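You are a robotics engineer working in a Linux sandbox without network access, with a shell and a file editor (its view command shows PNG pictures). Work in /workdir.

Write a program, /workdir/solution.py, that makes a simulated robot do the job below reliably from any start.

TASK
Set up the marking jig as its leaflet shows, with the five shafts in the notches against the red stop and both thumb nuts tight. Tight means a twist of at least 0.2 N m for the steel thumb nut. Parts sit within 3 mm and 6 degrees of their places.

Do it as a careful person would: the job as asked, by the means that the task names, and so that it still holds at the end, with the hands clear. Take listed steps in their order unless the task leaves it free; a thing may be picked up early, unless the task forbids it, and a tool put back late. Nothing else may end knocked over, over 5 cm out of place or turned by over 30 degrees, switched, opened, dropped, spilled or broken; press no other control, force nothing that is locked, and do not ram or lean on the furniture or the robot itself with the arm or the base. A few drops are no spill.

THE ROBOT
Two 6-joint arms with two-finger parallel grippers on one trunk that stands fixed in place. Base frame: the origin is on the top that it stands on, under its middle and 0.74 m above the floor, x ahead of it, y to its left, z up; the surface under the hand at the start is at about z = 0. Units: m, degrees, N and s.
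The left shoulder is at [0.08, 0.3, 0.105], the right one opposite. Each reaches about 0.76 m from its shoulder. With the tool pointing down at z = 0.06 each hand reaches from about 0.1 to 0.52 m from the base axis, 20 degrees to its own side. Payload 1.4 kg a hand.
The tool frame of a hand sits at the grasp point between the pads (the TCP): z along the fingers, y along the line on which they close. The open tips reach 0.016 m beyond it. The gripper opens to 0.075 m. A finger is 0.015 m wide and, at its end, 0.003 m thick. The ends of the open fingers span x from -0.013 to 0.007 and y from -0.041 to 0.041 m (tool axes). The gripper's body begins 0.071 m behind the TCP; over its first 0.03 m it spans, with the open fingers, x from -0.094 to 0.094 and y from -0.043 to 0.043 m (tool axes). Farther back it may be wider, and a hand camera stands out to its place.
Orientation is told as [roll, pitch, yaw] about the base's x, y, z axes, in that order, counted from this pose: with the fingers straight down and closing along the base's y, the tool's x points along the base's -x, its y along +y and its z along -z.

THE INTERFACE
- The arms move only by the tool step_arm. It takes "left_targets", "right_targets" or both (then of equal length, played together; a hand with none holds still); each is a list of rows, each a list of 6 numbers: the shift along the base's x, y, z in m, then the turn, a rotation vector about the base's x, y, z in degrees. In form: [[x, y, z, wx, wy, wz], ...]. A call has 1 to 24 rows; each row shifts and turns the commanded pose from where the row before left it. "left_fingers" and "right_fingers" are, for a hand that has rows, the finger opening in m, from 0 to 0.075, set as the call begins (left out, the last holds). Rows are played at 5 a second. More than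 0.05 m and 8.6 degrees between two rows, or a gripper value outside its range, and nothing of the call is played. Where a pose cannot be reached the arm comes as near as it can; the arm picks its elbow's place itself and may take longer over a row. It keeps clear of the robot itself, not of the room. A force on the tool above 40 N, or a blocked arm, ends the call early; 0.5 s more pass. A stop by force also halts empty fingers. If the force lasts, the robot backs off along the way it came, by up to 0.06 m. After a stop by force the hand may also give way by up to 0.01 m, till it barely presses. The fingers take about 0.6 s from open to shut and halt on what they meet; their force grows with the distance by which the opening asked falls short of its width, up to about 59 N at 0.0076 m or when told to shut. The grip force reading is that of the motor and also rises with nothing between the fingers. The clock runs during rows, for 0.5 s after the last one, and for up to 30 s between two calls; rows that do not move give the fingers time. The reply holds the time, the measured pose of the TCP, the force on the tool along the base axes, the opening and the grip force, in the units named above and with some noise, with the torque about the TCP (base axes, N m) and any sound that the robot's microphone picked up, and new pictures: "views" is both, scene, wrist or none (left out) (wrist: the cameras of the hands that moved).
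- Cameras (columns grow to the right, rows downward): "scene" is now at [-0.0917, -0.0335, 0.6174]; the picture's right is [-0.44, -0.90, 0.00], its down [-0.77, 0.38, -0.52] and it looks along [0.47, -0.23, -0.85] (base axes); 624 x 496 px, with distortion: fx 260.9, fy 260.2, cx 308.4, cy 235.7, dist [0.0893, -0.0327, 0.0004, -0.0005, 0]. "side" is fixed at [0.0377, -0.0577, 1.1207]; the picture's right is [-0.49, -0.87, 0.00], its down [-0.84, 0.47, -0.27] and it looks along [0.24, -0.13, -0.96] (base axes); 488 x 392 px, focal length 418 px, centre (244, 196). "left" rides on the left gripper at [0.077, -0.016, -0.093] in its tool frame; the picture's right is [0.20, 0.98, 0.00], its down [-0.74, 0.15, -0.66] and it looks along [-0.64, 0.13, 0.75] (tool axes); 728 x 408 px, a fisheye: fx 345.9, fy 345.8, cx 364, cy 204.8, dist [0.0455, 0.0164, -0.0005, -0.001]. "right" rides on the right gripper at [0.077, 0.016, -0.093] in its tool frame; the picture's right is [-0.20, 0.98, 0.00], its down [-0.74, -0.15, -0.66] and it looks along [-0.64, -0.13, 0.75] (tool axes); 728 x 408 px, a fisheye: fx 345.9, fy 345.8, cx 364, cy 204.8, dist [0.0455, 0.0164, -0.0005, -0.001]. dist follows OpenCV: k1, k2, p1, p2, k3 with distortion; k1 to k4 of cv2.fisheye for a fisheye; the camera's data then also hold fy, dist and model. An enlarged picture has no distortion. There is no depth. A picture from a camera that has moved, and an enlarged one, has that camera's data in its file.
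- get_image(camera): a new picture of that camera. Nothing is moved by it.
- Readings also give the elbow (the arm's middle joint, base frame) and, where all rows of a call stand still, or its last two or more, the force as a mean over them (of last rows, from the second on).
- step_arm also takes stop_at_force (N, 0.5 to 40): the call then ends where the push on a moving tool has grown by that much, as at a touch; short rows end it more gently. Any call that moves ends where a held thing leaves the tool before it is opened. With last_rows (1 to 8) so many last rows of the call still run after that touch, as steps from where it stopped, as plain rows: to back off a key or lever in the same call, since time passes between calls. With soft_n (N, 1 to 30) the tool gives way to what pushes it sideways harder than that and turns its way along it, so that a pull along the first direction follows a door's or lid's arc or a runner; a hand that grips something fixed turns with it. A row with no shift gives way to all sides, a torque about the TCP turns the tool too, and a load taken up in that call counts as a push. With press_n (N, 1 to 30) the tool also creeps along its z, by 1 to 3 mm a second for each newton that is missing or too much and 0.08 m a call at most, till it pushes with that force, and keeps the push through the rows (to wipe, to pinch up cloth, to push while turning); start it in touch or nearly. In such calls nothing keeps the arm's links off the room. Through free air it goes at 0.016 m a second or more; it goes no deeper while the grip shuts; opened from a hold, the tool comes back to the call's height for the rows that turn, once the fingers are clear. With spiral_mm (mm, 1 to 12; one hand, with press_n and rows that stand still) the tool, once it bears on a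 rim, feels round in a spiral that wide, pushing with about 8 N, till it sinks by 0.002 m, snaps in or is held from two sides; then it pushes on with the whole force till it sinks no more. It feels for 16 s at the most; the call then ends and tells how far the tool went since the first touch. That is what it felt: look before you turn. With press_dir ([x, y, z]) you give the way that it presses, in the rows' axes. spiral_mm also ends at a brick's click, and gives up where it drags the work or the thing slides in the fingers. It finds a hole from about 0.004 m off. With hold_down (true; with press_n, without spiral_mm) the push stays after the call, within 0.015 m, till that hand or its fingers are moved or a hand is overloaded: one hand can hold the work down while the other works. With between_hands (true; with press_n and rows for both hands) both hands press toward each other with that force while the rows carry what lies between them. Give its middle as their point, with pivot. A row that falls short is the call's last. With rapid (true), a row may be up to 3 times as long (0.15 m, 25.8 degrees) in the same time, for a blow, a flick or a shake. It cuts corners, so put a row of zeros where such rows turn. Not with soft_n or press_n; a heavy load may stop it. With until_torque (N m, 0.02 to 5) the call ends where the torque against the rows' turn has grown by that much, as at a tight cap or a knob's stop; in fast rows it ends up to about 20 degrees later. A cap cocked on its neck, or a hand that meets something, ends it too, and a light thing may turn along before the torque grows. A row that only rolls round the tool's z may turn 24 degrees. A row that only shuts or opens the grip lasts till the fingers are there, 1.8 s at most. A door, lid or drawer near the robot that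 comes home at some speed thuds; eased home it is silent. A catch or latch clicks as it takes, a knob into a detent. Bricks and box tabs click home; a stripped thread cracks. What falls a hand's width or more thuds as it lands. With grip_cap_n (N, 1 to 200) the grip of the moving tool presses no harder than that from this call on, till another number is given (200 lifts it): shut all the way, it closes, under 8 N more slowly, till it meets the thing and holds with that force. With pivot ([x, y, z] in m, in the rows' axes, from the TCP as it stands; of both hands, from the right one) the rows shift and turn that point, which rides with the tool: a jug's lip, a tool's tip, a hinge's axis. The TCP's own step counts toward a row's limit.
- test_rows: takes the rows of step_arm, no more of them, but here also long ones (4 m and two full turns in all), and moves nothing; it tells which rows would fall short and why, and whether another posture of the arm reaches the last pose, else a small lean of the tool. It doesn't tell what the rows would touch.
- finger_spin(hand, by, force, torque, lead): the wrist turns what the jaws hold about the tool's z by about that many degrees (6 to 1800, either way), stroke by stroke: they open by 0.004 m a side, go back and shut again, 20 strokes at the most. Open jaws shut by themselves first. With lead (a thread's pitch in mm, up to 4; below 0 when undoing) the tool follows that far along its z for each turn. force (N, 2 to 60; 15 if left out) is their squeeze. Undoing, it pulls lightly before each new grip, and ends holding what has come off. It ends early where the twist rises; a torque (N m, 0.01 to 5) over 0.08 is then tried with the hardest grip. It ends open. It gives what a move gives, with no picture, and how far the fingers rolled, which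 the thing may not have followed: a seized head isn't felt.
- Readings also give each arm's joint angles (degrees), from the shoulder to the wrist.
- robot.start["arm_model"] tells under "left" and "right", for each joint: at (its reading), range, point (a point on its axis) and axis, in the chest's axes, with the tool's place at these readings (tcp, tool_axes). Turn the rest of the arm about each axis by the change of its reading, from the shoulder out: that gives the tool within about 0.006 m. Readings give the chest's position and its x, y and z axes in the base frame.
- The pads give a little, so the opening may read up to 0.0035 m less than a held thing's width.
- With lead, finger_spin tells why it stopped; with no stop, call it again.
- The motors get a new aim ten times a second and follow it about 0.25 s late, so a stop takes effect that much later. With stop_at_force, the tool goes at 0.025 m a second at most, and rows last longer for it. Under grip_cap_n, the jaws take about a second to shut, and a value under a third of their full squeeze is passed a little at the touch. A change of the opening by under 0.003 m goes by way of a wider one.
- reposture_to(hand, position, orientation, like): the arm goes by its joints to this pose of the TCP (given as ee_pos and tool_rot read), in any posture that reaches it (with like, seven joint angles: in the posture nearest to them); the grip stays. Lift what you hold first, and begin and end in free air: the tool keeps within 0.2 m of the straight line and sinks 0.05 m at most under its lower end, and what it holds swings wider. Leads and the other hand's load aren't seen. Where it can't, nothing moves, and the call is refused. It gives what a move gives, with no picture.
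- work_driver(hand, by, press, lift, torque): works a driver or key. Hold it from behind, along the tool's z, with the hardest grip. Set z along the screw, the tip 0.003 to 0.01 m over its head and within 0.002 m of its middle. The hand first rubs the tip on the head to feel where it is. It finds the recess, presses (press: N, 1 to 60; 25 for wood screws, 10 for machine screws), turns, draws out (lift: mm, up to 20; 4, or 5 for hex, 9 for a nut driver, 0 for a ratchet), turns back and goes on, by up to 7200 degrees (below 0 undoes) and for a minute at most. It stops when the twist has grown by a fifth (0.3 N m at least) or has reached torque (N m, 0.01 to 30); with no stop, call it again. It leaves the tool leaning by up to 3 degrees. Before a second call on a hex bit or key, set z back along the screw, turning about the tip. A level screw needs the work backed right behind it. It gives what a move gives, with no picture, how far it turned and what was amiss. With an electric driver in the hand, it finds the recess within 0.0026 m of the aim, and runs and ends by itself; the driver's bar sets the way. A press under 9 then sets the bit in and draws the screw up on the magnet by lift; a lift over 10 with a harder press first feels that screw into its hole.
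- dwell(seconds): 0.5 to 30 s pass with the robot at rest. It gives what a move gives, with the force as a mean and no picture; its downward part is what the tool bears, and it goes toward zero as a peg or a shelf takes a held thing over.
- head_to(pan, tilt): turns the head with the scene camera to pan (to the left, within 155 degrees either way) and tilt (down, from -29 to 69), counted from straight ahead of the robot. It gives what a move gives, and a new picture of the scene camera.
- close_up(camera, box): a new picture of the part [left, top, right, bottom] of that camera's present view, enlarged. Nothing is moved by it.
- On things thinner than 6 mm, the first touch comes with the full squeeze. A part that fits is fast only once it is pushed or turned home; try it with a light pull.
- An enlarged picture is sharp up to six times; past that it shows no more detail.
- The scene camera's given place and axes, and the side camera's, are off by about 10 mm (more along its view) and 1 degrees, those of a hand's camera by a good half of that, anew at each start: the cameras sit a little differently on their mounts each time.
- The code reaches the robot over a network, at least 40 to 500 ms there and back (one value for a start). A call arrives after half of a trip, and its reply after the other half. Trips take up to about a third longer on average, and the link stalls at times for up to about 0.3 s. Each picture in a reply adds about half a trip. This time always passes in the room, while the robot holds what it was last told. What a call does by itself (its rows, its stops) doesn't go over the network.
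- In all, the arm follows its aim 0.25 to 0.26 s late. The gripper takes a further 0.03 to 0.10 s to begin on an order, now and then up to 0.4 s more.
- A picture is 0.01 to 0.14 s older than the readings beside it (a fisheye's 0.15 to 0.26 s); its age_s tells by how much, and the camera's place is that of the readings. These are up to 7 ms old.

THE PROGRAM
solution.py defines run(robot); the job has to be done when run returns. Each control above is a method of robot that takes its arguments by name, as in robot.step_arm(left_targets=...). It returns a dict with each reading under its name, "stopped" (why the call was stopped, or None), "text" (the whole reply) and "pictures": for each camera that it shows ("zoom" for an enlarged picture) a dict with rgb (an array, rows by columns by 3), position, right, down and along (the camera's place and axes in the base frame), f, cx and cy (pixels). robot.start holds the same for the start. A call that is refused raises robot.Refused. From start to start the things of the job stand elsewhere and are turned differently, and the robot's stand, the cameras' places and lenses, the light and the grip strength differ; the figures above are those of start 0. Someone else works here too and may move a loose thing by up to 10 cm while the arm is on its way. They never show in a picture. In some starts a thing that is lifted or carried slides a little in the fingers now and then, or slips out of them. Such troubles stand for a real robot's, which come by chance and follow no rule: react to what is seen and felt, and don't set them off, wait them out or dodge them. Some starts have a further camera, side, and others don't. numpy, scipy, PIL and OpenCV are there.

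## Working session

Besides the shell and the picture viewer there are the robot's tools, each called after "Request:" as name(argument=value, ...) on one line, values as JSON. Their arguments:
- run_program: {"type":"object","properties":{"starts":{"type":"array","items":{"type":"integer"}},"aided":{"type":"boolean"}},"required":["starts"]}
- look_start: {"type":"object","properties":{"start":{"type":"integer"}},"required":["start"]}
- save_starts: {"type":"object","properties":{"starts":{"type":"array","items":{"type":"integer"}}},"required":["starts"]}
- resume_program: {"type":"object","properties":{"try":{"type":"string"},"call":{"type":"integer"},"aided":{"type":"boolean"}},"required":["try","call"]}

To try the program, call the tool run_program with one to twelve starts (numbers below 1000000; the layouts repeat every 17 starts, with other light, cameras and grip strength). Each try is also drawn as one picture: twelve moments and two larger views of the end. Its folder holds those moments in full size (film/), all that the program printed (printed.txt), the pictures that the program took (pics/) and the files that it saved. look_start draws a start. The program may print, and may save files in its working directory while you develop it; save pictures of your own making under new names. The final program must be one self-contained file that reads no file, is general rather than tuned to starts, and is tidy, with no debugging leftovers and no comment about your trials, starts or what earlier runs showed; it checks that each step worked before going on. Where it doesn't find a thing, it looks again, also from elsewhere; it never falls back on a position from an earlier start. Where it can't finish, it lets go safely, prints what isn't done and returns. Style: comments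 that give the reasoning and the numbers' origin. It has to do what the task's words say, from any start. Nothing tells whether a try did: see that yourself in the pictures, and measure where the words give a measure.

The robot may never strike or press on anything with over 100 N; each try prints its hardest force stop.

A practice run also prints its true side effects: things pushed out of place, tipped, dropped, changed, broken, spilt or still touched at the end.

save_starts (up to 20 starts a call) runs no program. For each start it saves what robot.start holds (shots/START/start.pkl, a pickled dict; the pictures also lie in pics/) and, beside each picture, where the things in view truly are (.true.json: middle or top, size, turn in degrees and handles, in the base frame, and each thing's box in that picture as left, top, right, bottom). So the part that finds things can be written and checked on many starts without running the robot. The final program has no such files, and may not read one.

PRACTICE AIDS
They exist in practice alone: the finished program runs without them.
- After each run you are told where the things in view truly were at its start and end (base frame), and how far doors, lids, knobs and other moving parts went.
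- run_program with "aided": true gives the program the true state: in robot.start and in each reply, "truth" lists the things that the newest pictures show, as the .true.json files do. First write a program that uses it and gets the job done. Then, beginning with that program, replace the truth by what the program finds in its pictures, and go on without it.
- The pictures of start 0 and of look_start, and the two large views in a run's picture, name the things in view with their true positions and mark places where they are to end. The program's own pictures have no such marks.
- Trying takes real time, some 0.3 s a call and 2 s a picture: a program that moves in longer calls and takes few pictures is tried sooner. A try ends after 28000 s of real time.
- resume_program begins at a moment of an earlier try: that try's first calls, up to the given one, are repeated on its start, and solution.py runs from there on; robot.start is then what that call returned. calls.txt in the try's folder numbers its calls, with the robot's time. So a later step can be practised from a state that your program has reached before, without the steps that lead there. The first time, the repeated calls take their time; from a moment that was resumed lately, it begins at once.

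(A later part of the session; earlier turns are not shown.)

```bash
cd /workdir; ls; wc -l src/*; diff -rq src old/src_036
```

```text
__pycache__
all_src.py
build.py
crops.py
dat.py
data
dev.py
dev_solution.py
devrun.py
e0.pkl
e1.py
e2.py
e3.py
e4.py
ea.pkl
eb.pkl
ed.py
ex.pkl
f1.pkl
f2.pkl
fing.pkl
fing.py
fing2.py
head.txt
kin.py
lg.sh
lib.py
limits_b.pkl
mont.py
montage.py
nuts.pkl
o1.txt
o2.txt
old
ortho1.py
parshapes.py
pics
q.py
res.sh
rp.py
runs
s1.txt
s2.txt
shots
show.py
sol_main.py
solution.py
src
start0
t1.py
t10.py
t11.py
t12.py
t13.py
t14.py
t15.py
t16.py
t17.py
t18.py
t19.py
t2.py
t20.py
t21.py
t22.py
t23.py
t24.py
t25.py
t26.py
t27.py
t28.py
t29.py
t3.py
t30.py
t31.py
t32.py
t33.py
t34.py
t35.py
t36.py
t37.py
t38.py
t39.py
t4.py
t40.py
t41.py
t42.py
t43.py
t44.py
t45.py
t46.py
t47.py
t48.py
t49.py
t5.py
t50.py
t51.py
t52.py
t53.py
t6.py
t60.py
t61.py
t62.py
t63.py
t64.py
t65.py
t66.py
t67.py
t68.py
t69.py
t7.py
t70.py
t71.py
t72.py
t73.py
t74.py
t75.py
t8.py
t9.py
v
    94 src/a_geom.py
   149 src/b_shape.py
   112 src/c_shapes.py
   130 src/d_belief.py
   300 src/e_view.py
    60 src/f_arm.py
   258 src/g_rig.py
   445 src/h_bench.py
   271 src/i_plan.py
   110 src/j_move.py
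   561 src/k_job.py
     6 src/z_run.py
  2496 total
Files src/d_belief.py and old/src_036/d_belief.py differ
Files src/h_bench.py and old/src_036/h_bench.py differ
Files src/i_plan.py and old/src_036/i_plan.py differ
Files src/j_move.py and old/src_036/j_move.py differ
Files src/k_job.py and old/src_036/k_job.py differ
```

```bash
cd /workdir; cat src/k_job.py
```

```text
# ---------------------------------------------------------------------------
# The job.
# ---------------------------------------------------------------------------

def ends(kind, T):
    """The corners of a part at T; of a rod, which may turn about its axis, the two ends of that."""
    return apply(T, SHAPES[kind].hull * ([0, 0, 1] if kind in RODS else 1))


def nearest(part, T):
    """Of all poses in which part would be the same as at T, the one nearest to its own."""
    return max(T @ holds(part.kind)[2], key=lambda same: np.sum(same[:3, :3] * part.T[:3, :3]))


def misfit(part, T):
    """How far the part's ends are from where they are at T."""
    return np.linalg.norm(ends(part.kind, part.T) - ends(part.kind, nearest(part, T)), axis=1).max()


DOWNWARD = [0, 0, -1]


class Job:
    ATTEMPTS = 18    # for one seat; passing a part on or turning it over takes up to four
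    TWIST = 0.42     # N m

    def __init__(self, robot):
        self.rig = Rig(robot)
        self.belief, self.bench = self.rig.belief, Bench(self.rig)
        self.pilot = Pilot(self.bench)
        self.tight = set()        # the seats of the nuts that have borne the twist
        self.rehearsed = set()    # the hands that have seen the jig from near
        self.attempted = []       # the hands and tool poses of the present attempt
        self.surveyed = False     # whether that attempt began with a look over the whole bench

    # -- looking --

    def survey(self, pan=0, kinds=KINDS):
        self.pilot.fold(*self.rig.hands)
        view = self.rig.head.overview(pan)
        self.bench.survey(view, kinds)
        if pan == 0:
            self.bench.chart(view)

    def seek(self, kind):
        """Looks for a missing thing with the head, ahead and aside, then from above with the hands' cameras."""
        known = len(self.bench.all(kind))
        for pan in (0, -35, 35):
            self.survey(pan, ("plate", kind))
            if len(self.bench.all(kind)) > known:
                return
        for hand, swivel, reach in itertools.product(self.rig.hands, range(-70, 71, 35), (0.2, 0.36)):
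            tool = pose(hand.arm.base) @ turned(2, swivel * DEG) @ pose((reach, 0, 0.12)) @ DOWN
            if self.bench.terrain().room(apply(tool, hand_points(40)), 25).min() > 25 * MM:
                self.pilot.travel(hand, tool, 0, WIDE)
                picture = hand.picture()
                self.bench.orient(View(picture, hand, hand.mount), None)
                self.bench.discover(Overview([picture], hand, hand.mount @ inverse(camera_pose(picture))), kind)
                if len(self.bench.all(kind)) > known:
                    return
        raise Trouble(f"no {kind} is in sight")

    def look(self, hand, target=None, identify=False):
        """A picture by the hand's camera. It tells where the hand is, and how the held part lies in it."""
        view, part = hand.view(), hand.held
        if part:
            self.feel(hand, part)
            if identify and part.kind == "nut":
                self.bench.identify(view, part)
            self.belief.loosen(part, spread((0.3, 0.05, 0.5), (0.2, 1, 0.2)))
            # It slips in the plane of the pads, and mostly downward.
            slip = spread((1.2, 0.3, 1.2), (0.5, 5, 0.5), hand.T[:3, :3]) + spread((0, 0, 4), 0)
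            seen = self.bench.sight(view, part, 0.45, slip)
            if seen.support < 0.45 and seen.count > 60 and self.bench.sight(view, part, 0.45, 9 * slip).support < 0.45:
                raise Trouble(f"the {part.kind} is not seen in the fingers")
        if not self.bench.orient(view, target):
            raise Trouble("the things under the hand are not as they were")
        return view

    def shows(self, view, thing, drift, jump):
        """Whether view shows the thing, give or take its usual drift or a rare jump."""
        self.belief.rehang(thing, thing.parent, drift)
        return self.bench.sight(view, thing, 0.45, jump).support >= 0.45

    def look_at_jig(self, hand):
        plate = self.bench.plate
        view = self.look(hand, plate)
        self.belief.rehang(plate, None, spread(0.3, 0.1))
        # No wide search: often just one long edge is in sight, and that fits anywhere along itself.
        # In the shadow of the parts, as little as a third of the dark plate's edges shows.
        if self.bench.sight(view, plate, 0.45).support < 0.25:
            raise Trouble("the plate is not where it was")
        return view

    def look_at(self, hand, part):
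        view = self.look(hand, part)
        if part.kind == "nut" or part.kind == "dowel" and self.bench.losses["dowel"]:
            self.bench.identify(view, part)
        # From the head, a long part that leans on something looks much like one that lies lower.
        jump = spread((8, 8, 5 if part.kind not in RODS and part.at[2] > 20 * MM else 1.5), (4, 4, 10))
        if not self.shows(view, part, spread((1.2, 1.2, 0.3), (0.4, 0.4, 1)), jump):
            self.bench.disbelieve(part)
            raise Trouble(f"the {part.kind} is not where it was")

    @staticmethod
    def feel(hand, part):
        """The pads give by up to 3.5 mm."""
        if not -4.5 < hand.width / MM - girth(part) < 2.5:
            raise Trouble(f"the fingers are {hand.width / MM:.0f} mm apart on the {part.kind}")

    # -- taking and setting down --

    def approach(self, hand, part, grip):
        """Brings the open hand to 25 mm over its grip. False if the looks on the way call for another grip."""
        planned = part.T @ grip
        self.pilot.travel(hand, planned, 0.08, opening_for(part))
        for near in (False, True):
            if near:
                self.pilot.descend(hand, part.T @ grip, 25 * MM)
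            self.look_at(hand, part)
            changed = np.linalg.norm(twist_to(planned, part.T @ grip)[3:]) > 15 * DEG
            if changed or not near and self.bench.stale and not self.surveyed:
                return False
        return Planner(self.bench, part).fits(hand, part.T @ grip, 20 * MM)

    def grasp(self, hand, part, tool):
        hand.settle(tool, 1.5 * MM)
        hand.grip(0)
        try:
            self.feel(hand, part)
        except Trouble:
            self.withdraw(hand, hand.width + 2 * GAP * MM)
            raise

    @staticmethod
    def withdraw(hand, opening):
        hand.grip(opening)
        hand.forget(1, 1.5 * hand.SLACK)
        hand.play(hand.rows(plumb(hand, hand.T, 0, 35 * MM)[1:], 0.6) + [STILL])

    def fast(self, hand):
        """Whether a light pull leaves the held part where it is; else the hand ends some 10 mm higher.

        The arm pulls with about 0.4 N for each mm that it is sent on, half that when the hand leans, and
        the long parts weigh 4 N. At the end of a joint's range it does not rise either, but does not pull.
        """
        start, sent = hand.T[2, 3], 0
        for pull in (20 * MM if hand.held.kind in RODS else 30 * MM, 15 * MM):
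            pulls, sent = self.lower(hand, -pull)[hand.name + "_ft_force"][2] < -4, sent + pull
            if hand.T[2, 3] - start > 3.5 * MM:
                return False
            if pulls:
                break
        self.lower(hand, sent - 4 * MM)
        return pulls

    def lift(self, hand):
        """Lifts the held part by 25 mm, unless it is fast where it is."""
        part, goal = hand.held, hand.tool(raised(hand, hand.T, 25 * MM))
        if self.fast(hand):
            self.let_go(hand)
            for seat in SEATS:
                if seat.kind == part.kind == "nut" and misfit(part, self.bench.plate.T @ seat.T) < 12 * MM:
                    self.put_on_stud(part, seat)
            raise Trouble(f"the {part.kind} does not come away")
        hand.settle(goal, 4 * MM)

    def pick(self, hand, part, grip):
        hand.settle(shifted(part.T @ grip, 25 * MM * Z), 3 * MM)
        self.grasp(hand, part, part.T @ grip)
        self.belief.rehang(part, hand, spread((0.3, 1.2, 0.3), (1.5, 1, 1), hand.T[:3, :3]))
        hand.held, part.handled = part, True
        # What rises within 8 cm of a turret's axis, or 11 cm beside it, is caught. So it is drawn out first.
        for turret in self.bench.turrets:
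            offsets = (apply(part.T, part.shape.skin(6 * MM)) - turret.T[:3, 3]) * [1, 1, 0]
            out = min(offsets - offsets.clip(-30 * MM, 30 * MM) * Y, key=np.linalg.norm)
            if np.linalg.norm(out) < 90 * MM and not self.bench.on_plate(part):
                hand.slide(shifted(hand.T, 100 * MM * unit(out) - out + 10 * MM * Z), 0.25)
        self.lift(hand)
        hand.forget(1, 1.5 * hand.SLACK)
        if part.kind == "dowel":    # over the board it is easily mistaken for the hole it has left
            self.feel(hand, part)
        else:
            self.look(hand, identify=True)

    def let_go(self, hand):
        part, hand.held = hand.held, None
        self.belief.rehang(part, None, spread(0.7, 1))
        self.withdraw(hand, max(opening_for(part), hand.width + GAP * MM))

    def set_down(self, leg):
        hand, part = leg.hand, leg.part
        self.pilot.travel(hand, leg.goal @ inverse(part.local), 0.05)
        self.look(hand)
        hand.settle(shifted(leg.goal, 8 * MM * Z) @ inverse(part.local), MM)
        self.lower(hand, (10 if part.kind in RODS else 14) * MM)    # the arm gives way to the weight
        self.let_go(hand)
        part.T = leg.topple @ nearest(part, leg.goal)
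        self.look_at(hand, part)

    def dislodge(self, kind):
        """Drags a part that no hand can take into the open, with the shut fingertips pressed on its top."""
        for part in [part for part in self.bench.loose if part.kind == kind and not self.waits(part)]:
            if tug := Planner(self.bench, part).tug():
                hand, touch, shift = tug[0], inverse(part.T) @ tug[1], tug[2]
                self.attempted += [(hand, part.T @ touch)]
                self.pilot.travel(hand, part.T @ touch, 0.06, opening_for(part))
                self.look_at(hand, part)
                hand.grip(0)
                self.pilot.descend(hand, part.T @ touch, 10 * MM)
                hand.settle(shifted(part.T @ touch, 3 * MM * Z), 2 * MM)
                force = 3 if kind in RODS else 10    # the pads must grip better than the bench does under the weight
                self.press(hand, force)
                hand.play(hand.rows(hand.line(shifted(hand.T, shift)), 0.1), press_n=force, press_dir=DOWNWARD)
                hand.relax()
                hand.play(hand.rows(plumb(hand, hand.T, 0, 35 * MM)[1:], 0.6) + [STILL])
                part.T, part.handled, self.bench.stale = shifted(part.T, 0.7 * shift), True, True
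                self.belief.rehang(part, None, spread((8, 8, 0.3), (0.3, 0.3, 5)))
                return
            self.bench.disbelieve(part)    # it may be a look-alike that keeps the true one from being sought
        raise Trouble(f"no hand can get at a {kind}")

    # -- fitting --

    def hover(self, hand, local):
        """Brings the held part to this pose in the plate's frame.

        Friction leaves it about 1 mm off, by chance, so it takes tries.
        """
        part = hand.held
        for tolerance in (None, 2, None, 0.8, 0.8, 1, 1, 1.3, 1.3, 1.6):
            goal = self.bench.plate.T @ local
            off = np.linalg.norm((ends(part.kind, part.T) - ends(part.kind, goal)) * [1, 1, 0.4], axis=1).max() / MM
            if tolerance is None:
                self.look_at_jig(hand)
            elif off > 8 and 1 <= tolerance < 2:
                raise Trouble(f"the {part.kind} is held up over the jig")
            elif off > tolerance:
                hand.slide(goal @ inverse(part.local))

    @staticmethod
    def lower(hand, depth):
        return hand.slide(shifted(hand.T, -depth * Z), 0.25)

    @staticmethod
    def press(hand, force, **options):
        hand.play([STILL] * 4, press_n=force, press_dir=DOWNWARD, **options)

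    def bring(self, hand, local, rise):
        """Carries the held part to rise over a pose in the plate's frame."""
        part, plate = hand.held, self.bench.plate
        self.pilot.travel(hand, plate.T @ local @ inverse(part.local), rise + 0.035)
        self.hover(hand, shifted(local, rise * Z))
        if not Planner(self.bench, part).fits(hand, plate.T @ local @ inverse(part.local), 0):
            raise Trouble(f"the {part.kind} does not fit as it lies in the fingers")

    def erect(self, hand, local, seat):
        """Swings a dowel upright that would be aslant at local, and returns the pose that it then has there.

        Its end is set into the mouth of its hole, and the hand pushes its top over that. Under a
        light grip, some 2 N at its end turn it between the pads.
        """
        dowel, plate = hand.held, self.bench.plate
        local = local if local[2, 2] > 0 else local @ turned(0, np.pi)
        upright = twisted(local @ PINCH, np.r_[0, 0, 0, unit(np.cross(local[:3, 2], Z)) * np.arccos(local[2, 2])])
        return upright

    def insert(self, hand, local, seat):
        """Sets the held part into its holes or onto its pins, as far down as local."""
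        part, plate = hand.held, self.bench.plate
        early = local[2, 3] - seat.T[2, 3]
        travel = seat.travel * MM - early

        def height():
            return (inverse(plate.T) @ part.T)[2, 3] - local[2, 3]

        def height_when_in():
            """A camera leaves doubt along its line of sight; what is in its holes is not off sideways."""
            off, doubt = part.at - (plate.T @ local)[:3, 3], self.belief.between(part, plate)
            return height() - doubt[2, :2] @ np.linalg.solve(doubt[:2, :2] + (0.4 * MM) ** 2 * np.eye(2), off[:2])

        self.bring(hand, local, travel + 4 * MM)
        for _ in range(3):
            self.lower(hand, min(height() + 2 * MM, 13 * MM))
            for options in ({"force": 6}, {"force": 10, "spiral_mm": 4}):
                if height() > travel - 4 * MM:
                    self.press(hand, **options)
            if height() < travel - 4 * MM:
                if height() > 2 * MM:
                    self.lower(hand, height())
                if early > 5 * MM:
                    return
                for force in (5, 14):
                    self.press(hand, force)
                    hand.forget(1, 2 * hand.SLACK)    # the push bends the arm
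                    self.look_at_jig(hand)
                    if height_when_in() < 2.5 * MM:
                        return
            hand.relax()
            hand.settle(shifted(hand.T, (travel + 8 * MM - height()) * Z), 3 * MM)
            self.hover(hand, shifted(local, (travel + 4 * MM) * Z))
        raise Trouble(f"the {part.kind} does not go home")

    def lay(self, hand, local):
        """Lays the held shaft into its notches. It meets the stop just before, since friction in
        the notches would hold it against the soft arm."""
        toward = self.bench.plate.T[:3, 1]
        self.bring(hand, shifted(local, -6 * MM * Y), 6 * MM)
        hand.slide(shifted(hand.T, -3 * MM * Z), 0.15)
        # Sent 3 mm too far, the arm pushes with about 1 N; more would tilt the stop on its dowels.
        gap = ((self.bench.plate.T @ local)[:3, 3] - hand.held.at) @ toward
        hand.slide(shifted(hand.T, (gap + 3 * MM) * toward), 0.15)
        hand.slide(shifted(hand.T, -6 * MM * Z), 0.15)

    def sits(self, part, seat):
        """Takes the part as fitted if it is seen well within the task's 3 mm of its seat.

        A shaft has to reach the stop too, which has a millimetre of play on its dowels.
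        """
        plate = self.bench.plate
        short = part.kind == "shaft" and apply(inverse(plate.T), part.at)[1] < seat.T[1, 3] - 1.5 * MM
        if part.kind != "nut" and misfit(part, plate.T @ seat.T) < 2.5 * MM and not short:
            self.belief.rehang(part, plate, spread(0.1, 0.1))
            part.seat = seat
        return bool(part.seat)

    def confirm(self, hand, part, seat):
        """Looks at a part that was let go in its seat. There it can only be a little off, or too high."""
        plate = self.bench.plate
        part.parent, part.T = plate, nearest(part, plate.T @ seat.T)
        self.belief.enrol(part, spread(0.1, 0.1))
        drift = spread((0.7, 2 if part.kind == "shaft" else 0.7, 2), 0.7, plate.T[:3, :3])
        if not self.shows(self.look(hand, part), part, drift, spread(3, 4)):
            self.bench.remove(part)
            raise Trouble(f"the {part.kind} is not in its seat")
        self.sits(part, seat)

    # -- the thumb nuts --

    def swing(self, hand, seat, angle, **options):
        """Turns the tool about the seat's stud; below 0 is clockwise."""
        stud = self.bench.plate.T @ seat.T
        count = int(abs(angle) / (7.9 * DEG)) + 1
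        tools = stud @ turned(2, np.linspace(0, angle, count + 1)[1:]) @ inverse(stud) @ hand.T
        return hand.play(hand.rows([hand.aim(T) for T in tools], 1.15) + [STILL], **options)

    def start_nut(self, hand, local, seat):
        """Sets the held nut on the tip of its stud and turns it a little, till the thread holds it."""
        nut, rise = hand.held, (seat.travel + 4) * MM
        self.bring(hand, local, rise)
        for options in ({}, {}, {"spiral_mm": 3}, {}, {"spiral_mm": 4}):
            self.lower(hand, 7 * MM)
            self.press(hand, 3, **options)
            self.swing(hand, seat, -30 * DEG, press_n=3, press_dir=DOWNWARD)
            if self.fast(hand):
                self.let_go(hand)
                self.put_on_stud(nut, seat)
                return
            self.lower(hand, -8 * MM)
            self.swing(hand, seat, 30 * DEG)
            self.hover(hand, shifted(local, rise * Z))
        raise Trouble("the nut does not catch its thread")

    def put_on_stud(self, nut, seat):
        nut.seat, nut.parent, nut.local = seat, self.bench.plate, shifted(seat.T, seat.travel * MM * Z)
        self.belief.enrol(nut, spread((0.1, 0.1, 1), 0.1))

    def wring(self, hand, seat, angle):
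        """Turns the nut on in small steps, and returns the twist that it is read to bear.

        Up to 0.15 N m of that is the joints' friction, so TWIST leaves room over the task's 0.2. The pads
        slip round a tight nut at about as much, and would creep off it in a longer stroke.
        """
        twists = [0]
        while np.mean(twists[-2:]) < self.TWIST and 6 * DEG * len(twists) <= min(angle, 45 * DEG):
            twists.append(self.swing(hand, seat, -6 * DEG)[hand.name + "_ft_torque"][2])
        return np.mean(twists[-2:])

    def tighten(self, nut, seat):
        """Runs the nut down stroke by stroke. The strokes go round the stud, so the hand may lean."""
        hand, grip, angle = Planner(self.bench, nut).stroke(nut.T)

        def height():
            """Over its seat, by a new look."""
            if not self.shows(self.look_at_jig(hand), nut, spread((0.02, 0.02, 1), 0.02), spread((0.3, 0.3, 3), 0.3)):
                raise Trouble("the nut is not seen on its stud")
            return nut.local[2, 3] - seat.T[2, 3]

        self.attempted += [(hand, nut.T @ grip)]
        self.pilot.travel(hand, nut.T @ grip, 0.06, opening_for(nut))
        height()
        self.pilot.descend(hand, nut.T @ grip, 25 * MM)
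        left, snug = height(), nut.local[2, 3] - seat.T[2, 3] < 0.5 * MM
        for done in np.arange(0, 9 * 360 * DEG, angle):    # the thread is six turns long
            self.grasp(hand, nut, nut.T @ grip)
            start, twist = hand.T, 0
            if snug:
                twist = self.wring(hand, seat, angle)
                snug = twist > 0.25
            else:
                snug = bool(self.swing(hand, seat, -angle, until_torque=0.3)["stopped"])
            hand.grip(opening_for(nut))
            if twist >= self.TWIST and left < 2.5 * MM:
                self.tight.add(seat)
                break
            self.swing(hand, seat, np.linalg.norm(twist_to(hand.T, start)[3:]))
            left = height()
            if done > 3 * 360 * DEG and left > (seat.travel - 1) * MM:
                nut.seat = None    # it never caught, and is to be set on anew
                break
            if twist >= self.TWIST and left >= 2.5 * MM:
                raise Trouble("the nut binds before it is down")
        self.withdraw(hand, opening_for(nut))

    # -- the order of things --

    def waits(self, part):
        """Whether a loose part lies at some seat of its kind."""
        return any(seat.kind == part.kind and misfit(part, self.bench.plate.T @ seat.T) < 10 * MM for seat in SEATS)

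    def plan(self, seat):
        """The next leg: of a part for this seat, or of one that is in the way. None if there is none."""
        bench, home = self.bench, self.bench.plate.T @ seat.T
        if not any(part.kind == seat.kind for part in bench.loose):
            self.seek(seat.kind)
        wanted = [part for part in bench.loose if part.kind == seat.kind]
        strays = [part for part in bench.loose if bench.on_plate(part)]
        there = [part for part in wanted if misfit(part, home) < 10 * MM]
        waiting = [part for part in wanted if self.waits(part)]
        fallen = [part for part in strays if part not in waiting]
        neighbours = {other: None for part in wanted for other in bench.neighbours(part, 30 * MM)}
        for parts, goal in (([part for part in fallen if part not in wanted], None), (there, seat),
                            ([part for part in fallen if part in wanted], seat),
                            ([part for part in wanted if part not in waiting], seat),
                            ([other for part in wanted for other in bench.burdens(part)], None),
                            (neighbours, None)):
            planners = [Planner(bench, part) for part in parts if not bench.burdens(part)]
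            legs = [planner.direct(goal) for planner in planners if goal]
            if all(leg.cost > Planner.LEG + 0.8 for leg in legs):
                legs += [planner.roundabout(goal) for planner in planners]
            if any(leg.cost < np.inf for leg in legs):
                return min(legs, key=lambda leg: leg.cost)
        return self.plan(seat) if bench.embolden(wanted) else None

    def carry_out(self, leg, seat):
        hand, part = leg.hand, leg.part
        local = inverse(self.bench.plate.T) @ leg.goal
        if leg.topple is None and hand not in self.rehearsed:
            # Till a hand has been there, its joints' offsets leave it open whether it reaches the seat.
            self.rehearsed.add(hand)
            self.pilot.travel(hand, leg.goal @ leg.grip, 0.07, opening_for(part))
            self.look_at_jig(hand)
            return
        self.attempted += [(hand, part.T @ leg.grip)]
        if not self.approach(hand, part, leg.grip) or part.kind == seat.kind and self.sits(part, seat):
            return
        self.pick(hand, part, leg.grip)
        self.attempted += [(hand, leg.goal @ leg.grip)]
        if leg.topple is not None:
            self.set_down(leg)
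        elif part.kind == "nut":
            self.start_nut(hand, local, seat)
        else:
            if part.kind == "shaft":
                self.lay(hand, local)
            else:
                self.insert(hand, local, seat)
            self.let_go(hand)
            self.confirm(hand, part, seat)

    def unload(self, hand):
        """Puts down whatever the hand still holds, however that has come to lie in the fingers."""
        part = hand.held
        with contextlib.suppress(Trouble):    # if the part has fallen out, the robot tells that by a stop
            hand.grip(0)
        if hand.width < 2 * MM:
            hand.held = None
            self.bench.remove(part)
            return
        self.lift(hand)
        leg = Planner(self.bench, part).aside(hand)
        self.pilot.travel(hand, leg.goal @ leg.grip, 0.04)
        if not self.bench.orient(hand.view(), None):
            raise Trouble("the free place is not as it was")
        # A long part may hang askew. The pads bear 0.4 N m, so 8 N on its end turn it flat.
        hand.play([STILL] * 24, press_n=2 if part.kind in RODS else 8, press_dir=DOWNWARD)
        self.let_go(hand)
        self.bench.remove(part)

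    def free_hands(self):
        for hand in self.rig.hands:
            try:
                hand.relax()
                if hand.held:
                    self.unload(hand)
            except Trouble:
                if hand.held:
                    self.survey()
                    self.unload(hand)
        self.pilot.fold(*self.rig.hands)

    def recover(self):
        """Frees the hands and looks at everything anew."""
        self.free_hands()
        for hand in self.rig.hands:
            if hand.mount is hand.nominal and not hand.calibrate():
                self.pilot.travel(hand, hand.tool(DRAWN_IN), 0)
                if not hand.calibrate():
                    raise Trouble(f"the {hand.name} camera does not see its fingers")
        self.survey()
        if not self.bench.all("plate"):
            self.seek("plate")
        self.bench.stale = False

    def occupant(self, seat):
        return next((part for part in self.bench.things if part.seat == seat), None)

    def undone(self, seats=SEATS):
        return [seat for seat in seats if not self.occupant(seat) or seat.kind == "nut" and seat not in self.tight]

    def fill(self, seats):
        """Works at the first seat that is not done, till all are or one has had all its attempts."""
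        attempts = collections.Counter()
        while self.undone(seats) and attempts[seat := self.undone(seats)[0]] < self.ATTEMPTS:
            attempts[seat] += 1
            self.attempted, self.surveyed = [], self.bench.stale
            try:
                if self.bench.stale:
                    self.recover()
                if self.occupant(seat):
                    self.tighten(self.occupant(seat), seat)
                elif leg := self.plan(seat):
                    self.carry_out(leg, seat)
                else:
                    self.dislodge(seat.kind)
            except SETBACKS as trouble:
                print(f"At the {seat.kind}: {trouble}.")
                self.bench.failures += self.attempted[-1:]
                self.bench.stale = True
        return not self.undone(seats)

    def work(self):
        if self.fill([seat for seat in SEATS if seat.kind not in ("bar", "nut")]):
            for shaft in self.bench.all("shaft"):    # one may have been nudged as the next was laid
                shaft.seat = None
            if self.fill(SEATS):
                self.tight.remove(SEATS[-2])    # the second nut may have eased the first
                self.fill(SEATS)

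    def finish(self):
        """Leaves the hands empty and clear, and tells what is not done."""
        try:
            self.free_hands()
        except SETBACKS as trouble:
            print(f"While clearing the hands: {trouble}.")
        for kind, count in collections.Counter(seat.kind for seat in self.undone()).items():
            print(f"Not done: {count} x {kind}.")
        if not self.undone():
            print("The jig is set up and both nuts are tight.")
```

```bash
cd /workdir; cat src/i_plan.py
```

```text
# ---------------------------------------------------------------------------
# Planning: which hand takes a part, how, and whether it has to be put down on
# the way, to turn it over or to pass it to the other hand.
# ---------------------------------------------------------------------------

DEEP, TIP = (-1, 8), (1, 12)
GRIPS = {    # the point of the part (x, z) that is held, the point of the pad (x, z) on it, the cost
    "dowel": [((0, 10), DEEP, 0), ((0, 12), TIP, 0.4), ((0, 10), (1, 13.5), 1), ((0, 10), (-2, 14), 1.2)],
    "sleeve": [((0, 7), DEEP, 0), ((0, 5), (-1, 9.5), 0.1), ((0, 7), TIP, 0.5)],
    "nut": [((0, 4), (0, 9), 0), ((0, 3), (0, 11.5), 0.3), ((0, 2), (3, 11.5), 0.5), ((0, 2), (-2, 12), 0.5)],
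    "shaft": [((0, along), pad, (along / 30) ** 2 + cost) for along in (0, 12, 24, 36)
              for pad, cost in (((1, 11.5), 0), ((1, 13), 0.3), ((-2, 13.5), 0.7))],
    # A long part that is held off its middle tries to turn in the pads.
    "stop": [((along, 3), DEEP, (along / 25) ** 2) for along in (0, -15, 15, -30, 30)],
    "rail": [((along, height), DEEP, (along / 25) ** 2 + 0.1 * (height + 0.5))
             for along in (0, -16, 16, -32, 32) for height in (-0.5, 2.5)],
    "bar": [((along, height), (1, 11.5), (along / 25) ** 2 + 0.3 * height)
            for along in (0, -15, 15, -30, 30) for height in (0, 2)],
}
PINCH = pose(10 * MM * Z)    # where a dowel is held, in its frame
GAP = 5    # mm between a pad and the part, as the fingers come and go


def girth(part):
    """The part's width between the pads, in mm. A long one that has fallen on its side is taken by its height."""
    sideways = abs(part.local[1, 2] if isinstance(part.parent, Hand) else part.T[2, 1]) > 0.7
    return round(np.ptp(part.shape.hull[:, 2 if sideways and part.kind not in RODS else 1]) / MM)


def span(part):
    """The opening, in mm, with which the fingers come down around it."""
    return girth(part) + (GAP - 1 if part.crowd else 2 * GAP)


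def opening_for(part):
    return span(part) * MM


@functools.cache
def holds(kind):
    """The tool's poses in a part's frame, their costs, and the turns that leave the part as it is."""
    poses, costs = [], []
    for angle, ((x, z), (u, w), cost) in itertools.product(np.arange(-180, 180, 7.5), GRIPS[kind]):
        T = pose((x * MM, 0, z * MM)) @ turned(1, angle * DEG) @ DOWN @ pose((-u * MM, 0, -w * MM))
        points = apply(inverse(T), SHAPES[kind].skin(6 * MM))
        if min(SHAPES[name].distance(points).min() for name in ("palm", "camera")) > 3 * MM:
            poses.append(T)
            costs.append(cost)
    turns = turned(2, np.arange(0, 360, 15 if kind in RODS else 180) * DEG)
    if kind not in ("nut", "rail", "bar"):
        turns = np.concatenate([turns, turns @ turned(0, np.pi)])
    return np.array(poses), np.array(costs), turns


@functools.cache
def hand_points(opening):
    return np.vstack([fingers_shape(opening).skin(5 * MM), SHAPES["palm"].skin(16 * MM),
                      SHAPES["camera"].skin(16 * MM), SHAPES["wrist"].skin(45 * MM)])


def levelled(kind, T):
    """A rod is the same after any turn about its axis: this turns its y level."""
    return T @ turned(2, np.arctan2(T[2, 1], T[2, 0])) if kind in RODS else T


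class Leg(NamedTuple):
    cost: float
    hand: Hand
    part: Body
    grip: np.ndarray      # the tool's pose in the part's frame
    goal: np.ndarray      # the part's pose when it is let go
    topple: np.ndarray    # how it then moves by itself on the bench; None if the goal is its seat


def sweeps(costs):
    """From the costs at each heading (the last axis but one), the worst on clockwise strokes of 0 to 12 headings."""
    return np.maximum.accumulate([np.roll(costs, steps, -2) for steps in range(13)])


class Planner:
    LEG = 2.0    # what one more leg costs, where a lean of 40 degrees costs 1

    def __init__(self, bench, part):
        self.bench, self.part, self.kind, self.hands = bench, part, part.kind, bench.rig.hands
        self.terrain = bench.terrain(part, *part.crowd)
        # A long part that has fallen over is first stood on its end. If it lies on its side, it is
        # held for that as though it were rolled upright.
        upright = (part.T @ holds(self.kind)[2])[:, 2, 2].max() > 0.7
        self.fallen = not (upright or self.kind in RODS or part.parent)
        self.sideways = self.fallen and abs(part.T[2, 1]) > 0.7
        self.roll = turned(0, np.pi / 2 * self.sideways)

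    def rate(self, hand, tools, rise, shut=False):
        """The cost of each pose of the tool; it must be reached from rise above."""
        costs, (width, opening) = np.full(len(tools), np.inf), (0, 0) if shut else (girth(self.part), span(self.part))
        # The fingers come straight down, so they must close nearly level. A long part may stand on its end.
        lean = (54 if self.kind in RODS else 84) * DEG
        some = np.flatnonzero((tools[:, 2, 2] < -np.cos(lean)) & (np.abs(tools[:, 2, 1]) < np.sin(18 * DEG)))
        q = hand.posture(tools[some])
        leeway = np.minimum(hand.leeway(tools[some]), hand.leeway(shifted(tools[some], rise * Z))).min(1)
        costs[some] = ((np.arccos(-tools[some, 2, 2].clip(-1, 1)) / (40 * DEG)) ** 2 + 8 * tools[some, 2, 1] ** 2
                       + 0.6 * np.maximum(1 - leeway / (8 * DEG), 0) ** 2 + 0.05 * q[:, 5] ** 2)
        # Swivelled inward by over 80 degrees, the arm gets so near the mast that the robot often halts it.
        costs[some] += np.maximum(-np.sign(hand.arm.base[1]) * q[:, 0] / DEG - 78, 0) ** 2 / 100
        costs[some[leeway < 0]] = np.inf
        # What went wrong once may have been chance. The oftener it did, the more another way is sought.
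        costs += 0.25 * sum((np.linalg.norm(tools[:, :3, 3] - T[:3, 3], axis=1) < 25 * MM)
                            & ((tools[:, :3, :3] * T[:3, :3]).sum((1, 2)) > 1 + 2 * np.cos(25 * DEG))
                            for which, T in self.bench.failures if which is hand) ** 2
        corners = np.vstack([fingers_shape(width).hull, SHAPES["palm"].hull, SHAPES["camera"].hull])
        some = np.flatnonzero(costs < np.inf)
        costs[some[self.terrain.room(apply(tools[some], corners), 2).min(1) < -0.5 * MM]] = np.inf
        some = np.flatnonzero(costs < np.inf)
        points = apply(tools[some], hand_points(opening))
        # As a last resort the tips may graze what lies under them, since the arm is soft.
        for margin, height, cost in ((12, 0.9, 0.2), (6, 0.9, 0.8), (2, 0.9, 3), (2, -0.5, np.inf)):
            tight = self.terrain.room(points, margin).min(1) < height * MM
            some, points = some[tight], points[tight]
            costs[some] += cost
        return costs

    def fits(self, hand, tool, rise):
        """Whether a pose of the tool that has changed a little since it was planned will still do."""
        points = apply(tool, hand_points(girth(self.part) + GAP))
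        leeway = hand.leeway(np.array([tool, shifted(tool, rise * Z)])).min()
        return leeway > -3 * DEG and self.terrain.room(points, -1).min() > -MM

    def table(self, T, rise, swing=0):
        """The tool's poses on a part at T, by heading and hold, and their costs for each hand.

        With swing, a dowel has turned by that angle in the fingers since it was taken.
        """
        poses, _, turns = holds(self.kind)
        tools = levelled(self.kind, T) @ turns[:, None] @ PINCH @ turned(1, swing) @ inverse(PINCH) @ poses
        return tools, np.array([self.rate(hand, tools.reshape(-1, 4, 4), rise).reshape(tools.shape[:2])
                                for hand in self.hands])

    def options(self, T, rise, turning=False, swing=0):
        """For each hand and hold, the least cost of holding the part at T, and the tool's pose for that."""
        tools, costs = self.table(T, rise, swing)
        if turning:
            costs = sweeps(costs)[2]
        return costs.min(1), tools[costs.argmin(1), np.arange(tools.shape[1])]

    def stroke(self, T):
        """The hand, its grip and the angle for turning a nut at T."""
        tools, costs = self.table(T, 0)
        # The shorter a stroke, the more of them it takes.
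        costs = sweeps(costs + holds(self.kind)[1])[1:] + 6 / np.arange(1, 13)[:, None, None, None]
        best = np.unravel_index(costs.argmin(), costs.shape)
        if costs[best] == np.inf:
            raise Trouble("no hand can turn the nut")
        return self.hands[best[1]], inverse(T) @ tools[best[2:]], (best[0] + 1) * 15 * DEG

    def spots(self):
        """Free places on the bench: two for both hands and two for each."""
        terrain = self.bench.terrain()
        spots = np.array([(x, y, 0) for x in np.arange(0.1, 0.5, 0.01) for y in np.arange(-0.5, 0.5, 0.01)])
        radii = np.array([np.linalg.norm(spots - hand.arm.base, axis=1) for hand in self.hands])
        awkward = np.maximum(np.abs(radii - 0.33) - 0.1, 0)
        # The fingers want 7 cm of bare bench around them, a leaning wrist 20 cm to what is tall.
        bare, open_ = (terrain.away(height)[tuple(terrain.cells(spots))] * MM for height in (0, 150))
        room, chosen = np.minimum(bare, 0.07) + 0.3 * np.minimum(open_, 0.2), []
        for merit in (room - awkward.max(0), room - awkward[0], room - awkward[1]) * 2:
            for spot in chosen:
                merit = np.where(np.linalg.norm(spots - spot, axis=1) < 0.06, -1, merit)
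            chosen.append(spots[merit.argmax()])
        return chosen

    def stations(self):
        """Poses in which the part may be let go on the bench, each with that in which it ends."""
        shape, found = self.part.shape, []
        rests = RESTS.get(self.kind, [(0, 0), (90, 90), (-90, -90)] if self.fallen else [(0, 0)])
        for spot, (tilt, ends) in itertools.product(self.spots(), rests):
            round_ = self.kind in RODS and tilt % 180 == 0
            for heading in [0] if round_ else range(0, 360 if self.kind == "nut" else 180, 30):
                pair = [turned(2, heading * DEG) @ turned(1, angle * DEG) for angle in (tilt, ends)]
                pair = [shifted(T, spot - apply(T, shape.hull)[:, 2].min() * Z) for T in pair]
                if self.terrain.room(apply(pair[0], shape.skin(6 * MM)), 12).min() > -MM:
                    found.append(pair)
        return found

    def picks(self):
        return self.options(self.part.T @ self.roll, 25 * MM)

    def arrival(self, seat):
        """As options, at the seat. Fitting is finer work than taking, so what is awkward there counts more.

        If need be, a sleeve is let go some mm early and slides down the rest of its stud, and a dowel
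        that was taken lying is swung upright in the fingers by some degrees.
        """
        costs, tools = np.inf, 0
        makeshifts = {"sleeve": [(15, 0), (30, 0)], "dowel": [(0, -45), (0, 45)]}
        for early, swing in [(0, 0)] + makeshifts.get(seat.kind, []):
            T = shifted(self.bench.plate.T @ seat.T, early * MM * Z)
            rates, poses = self.options(T, (seat.travel + 8 - early) * MM, seat.kind == "nut", swing * DEG)
            rates = 1.5 * rates + early / 7 + abs(swing) / 10
            costs, tools = np.minimum(rates, costs), np.where((rates <= costs)[..., None, None], poses, tools)
        return costs, tools

    def leg(self, drops, onward, topples):
        """The best first leg to one of drops, from where it costs onward to the end."""
        totals = self.picks[0] + holds(self.kind)[1] + np.array([costs for costs, _ in drops]) + onward[:, None, None]
        drop, side, hold = np.unravel_index(totals.argmin(), totals.shape)
        grip = inverse(self.part.T) @ self.picks[1][side, hold]
        goal = drops[drop][1][side, hold] @ inverse(grip)
        return Leg(totals.min(), self.hands[side], self.part, grip, goal, topples[drop])

    def direct(self, seat):
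        return self.leg([self.arrival(seat)], np.array([np.inf if self.sideways else 0]), [None])

    def roundabout(self, seat=None):
        """The first leg of the cheapest way over up to three stations; with no seat, of the way to any."""
        if self.picks[0].min() == np.inf or not self.stations:
            return Leg(np.inf, None, self.part, None, None, None)
        drops, onward = [self.options(T, 15 * MM) for T, _ in self.stations], np.zeros(len(self.stations))
        stays = [np.allclose(T, ends) for T, ends in self.stations]
        drops = [(costs + 0.5 * (not stay), tools) for (costs, tools), stay in zip(drops, stays)]    # else it may roll
        if seat:
            again = np.array([drop[0] if stay else self.options(ends, 25 * MM)[0] for drop, stay, (_, ends)
                              in zip(drops, stays, self.stations)]) + holds(self.kind)[1] + self.LEG
            between = np.array([(again + costs).min((1, 2)) for costs, _ in drops]).T
            onward = (again + self.arrival(seat)[0]).min((1, 2))
            for _ in range(2):
                onward = np.minimum(onward, (between + onward).min(1))
        if self.sideways:
            drops = [self.options(T @ self.roll, 40 * MM) for T, _ in self.stations]
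        return self.leg(drops, onward, [ends @ inverse(T) for T, ends in self.stations])

    def tug(self):
        """The hand, the pose of its shut fingertips on the part, and the shift that drags that into the open."""
        skin = apply(self.part.T, self.part.shape.skin(6 * MM))
        headings = turned(2, np.arange(0, 360, 15) * DEG)
        shifts = 30 * MM * headings[:, :3, 0]
        ways = skin + np.linspace(0.25, 1, 4)[:, None, None, None] * shifts[:, None]
        merit = (np.minimum(self.terrain.away()[tuple(self.terrain.cells(ways[-1]))].min(1), 25) * MM
                 - 0.3 * np.linalg.norm(self.spots()[0] - self.part.at - shifts, axis=1))
        merit[self.terrain.room(ways, -2).min((0, 2)) < -2 * MM] = -np.inf
        leans = turned(1, np.array([0, -15, 15]) * DEG)[:, None]
        tools = pose((*self.part.at[:2], skin[:, 2].max())) @ headings @ leans @ DOWN @ pose(-15.8 * MM * Z)
        tools, shift = tools.reshape(-1, 4, 4), shifts[merit.argmax()]
        costs = np.array([self.rate(hand, tools, 25 * MM, True) + self.rate(hand, shifted(tools, shift), 25 * MM, True)
                          for hand in self.hands])
        if merit.max() == -np.inf or costs.min() == np.inf:
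            return None
        side, best = np.unravel_index(costs.argmin(), costs.shape)
        return self.hands[side], tools[best], shift

    def aside(self, hand):
        """The leg that puts down what hand holds, however it has come to lie in the fingers."""
        grip, legs = inverse(self.part.local), []
        for T, ends in self.stations:
            goals = T @ holds(self.kind)[2]
            costs = self.rate(hand, goals @ grip, 15 * MM)
            legs.append(Leg(costs.min(), hand, self.part, grip, goals[costs.argmin()], ends @ inverse(T)))
        # Failing all else, it goes down as it hangs.
        spot = min(self.spots(), key=lambda spot: abs(np.linalg.norm(spot - hand.arm.base) - 0.33))
        tool = shifted(turned(2, np.arctan2(*(spot - hand.arm.base)[1::-1])) @ DOWN, spot)
        depth = max(-apply(tool @ self.part.local, self.part.shape.hull)[:, 2].min(), 18 * MM)
        legs.append(Leg(1e3, hand, self.part, grip, shifted(tool, depth * Z) @ self.part.local, np.eye(4)))
        return min(legs, key=lambda leg: leg.cost)


# The tilts at which a rod may be let go, and at which it then ends. A sleeve rights itself from 30 degrees. A nut's
# centre of mass lies 2.5 mm toward its head: it rights itself from 32, and from under 118 falls onto hub and rim.
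RESTS = {"dowel": [(0, 0), (90, 90)], "sleeve": [(0, 0), (18, 0), (90, 90)], "shaft": [(90, 90)],
         "nut": [(0, 0), (18, 0), (104, 58), (180, 180)]}
```

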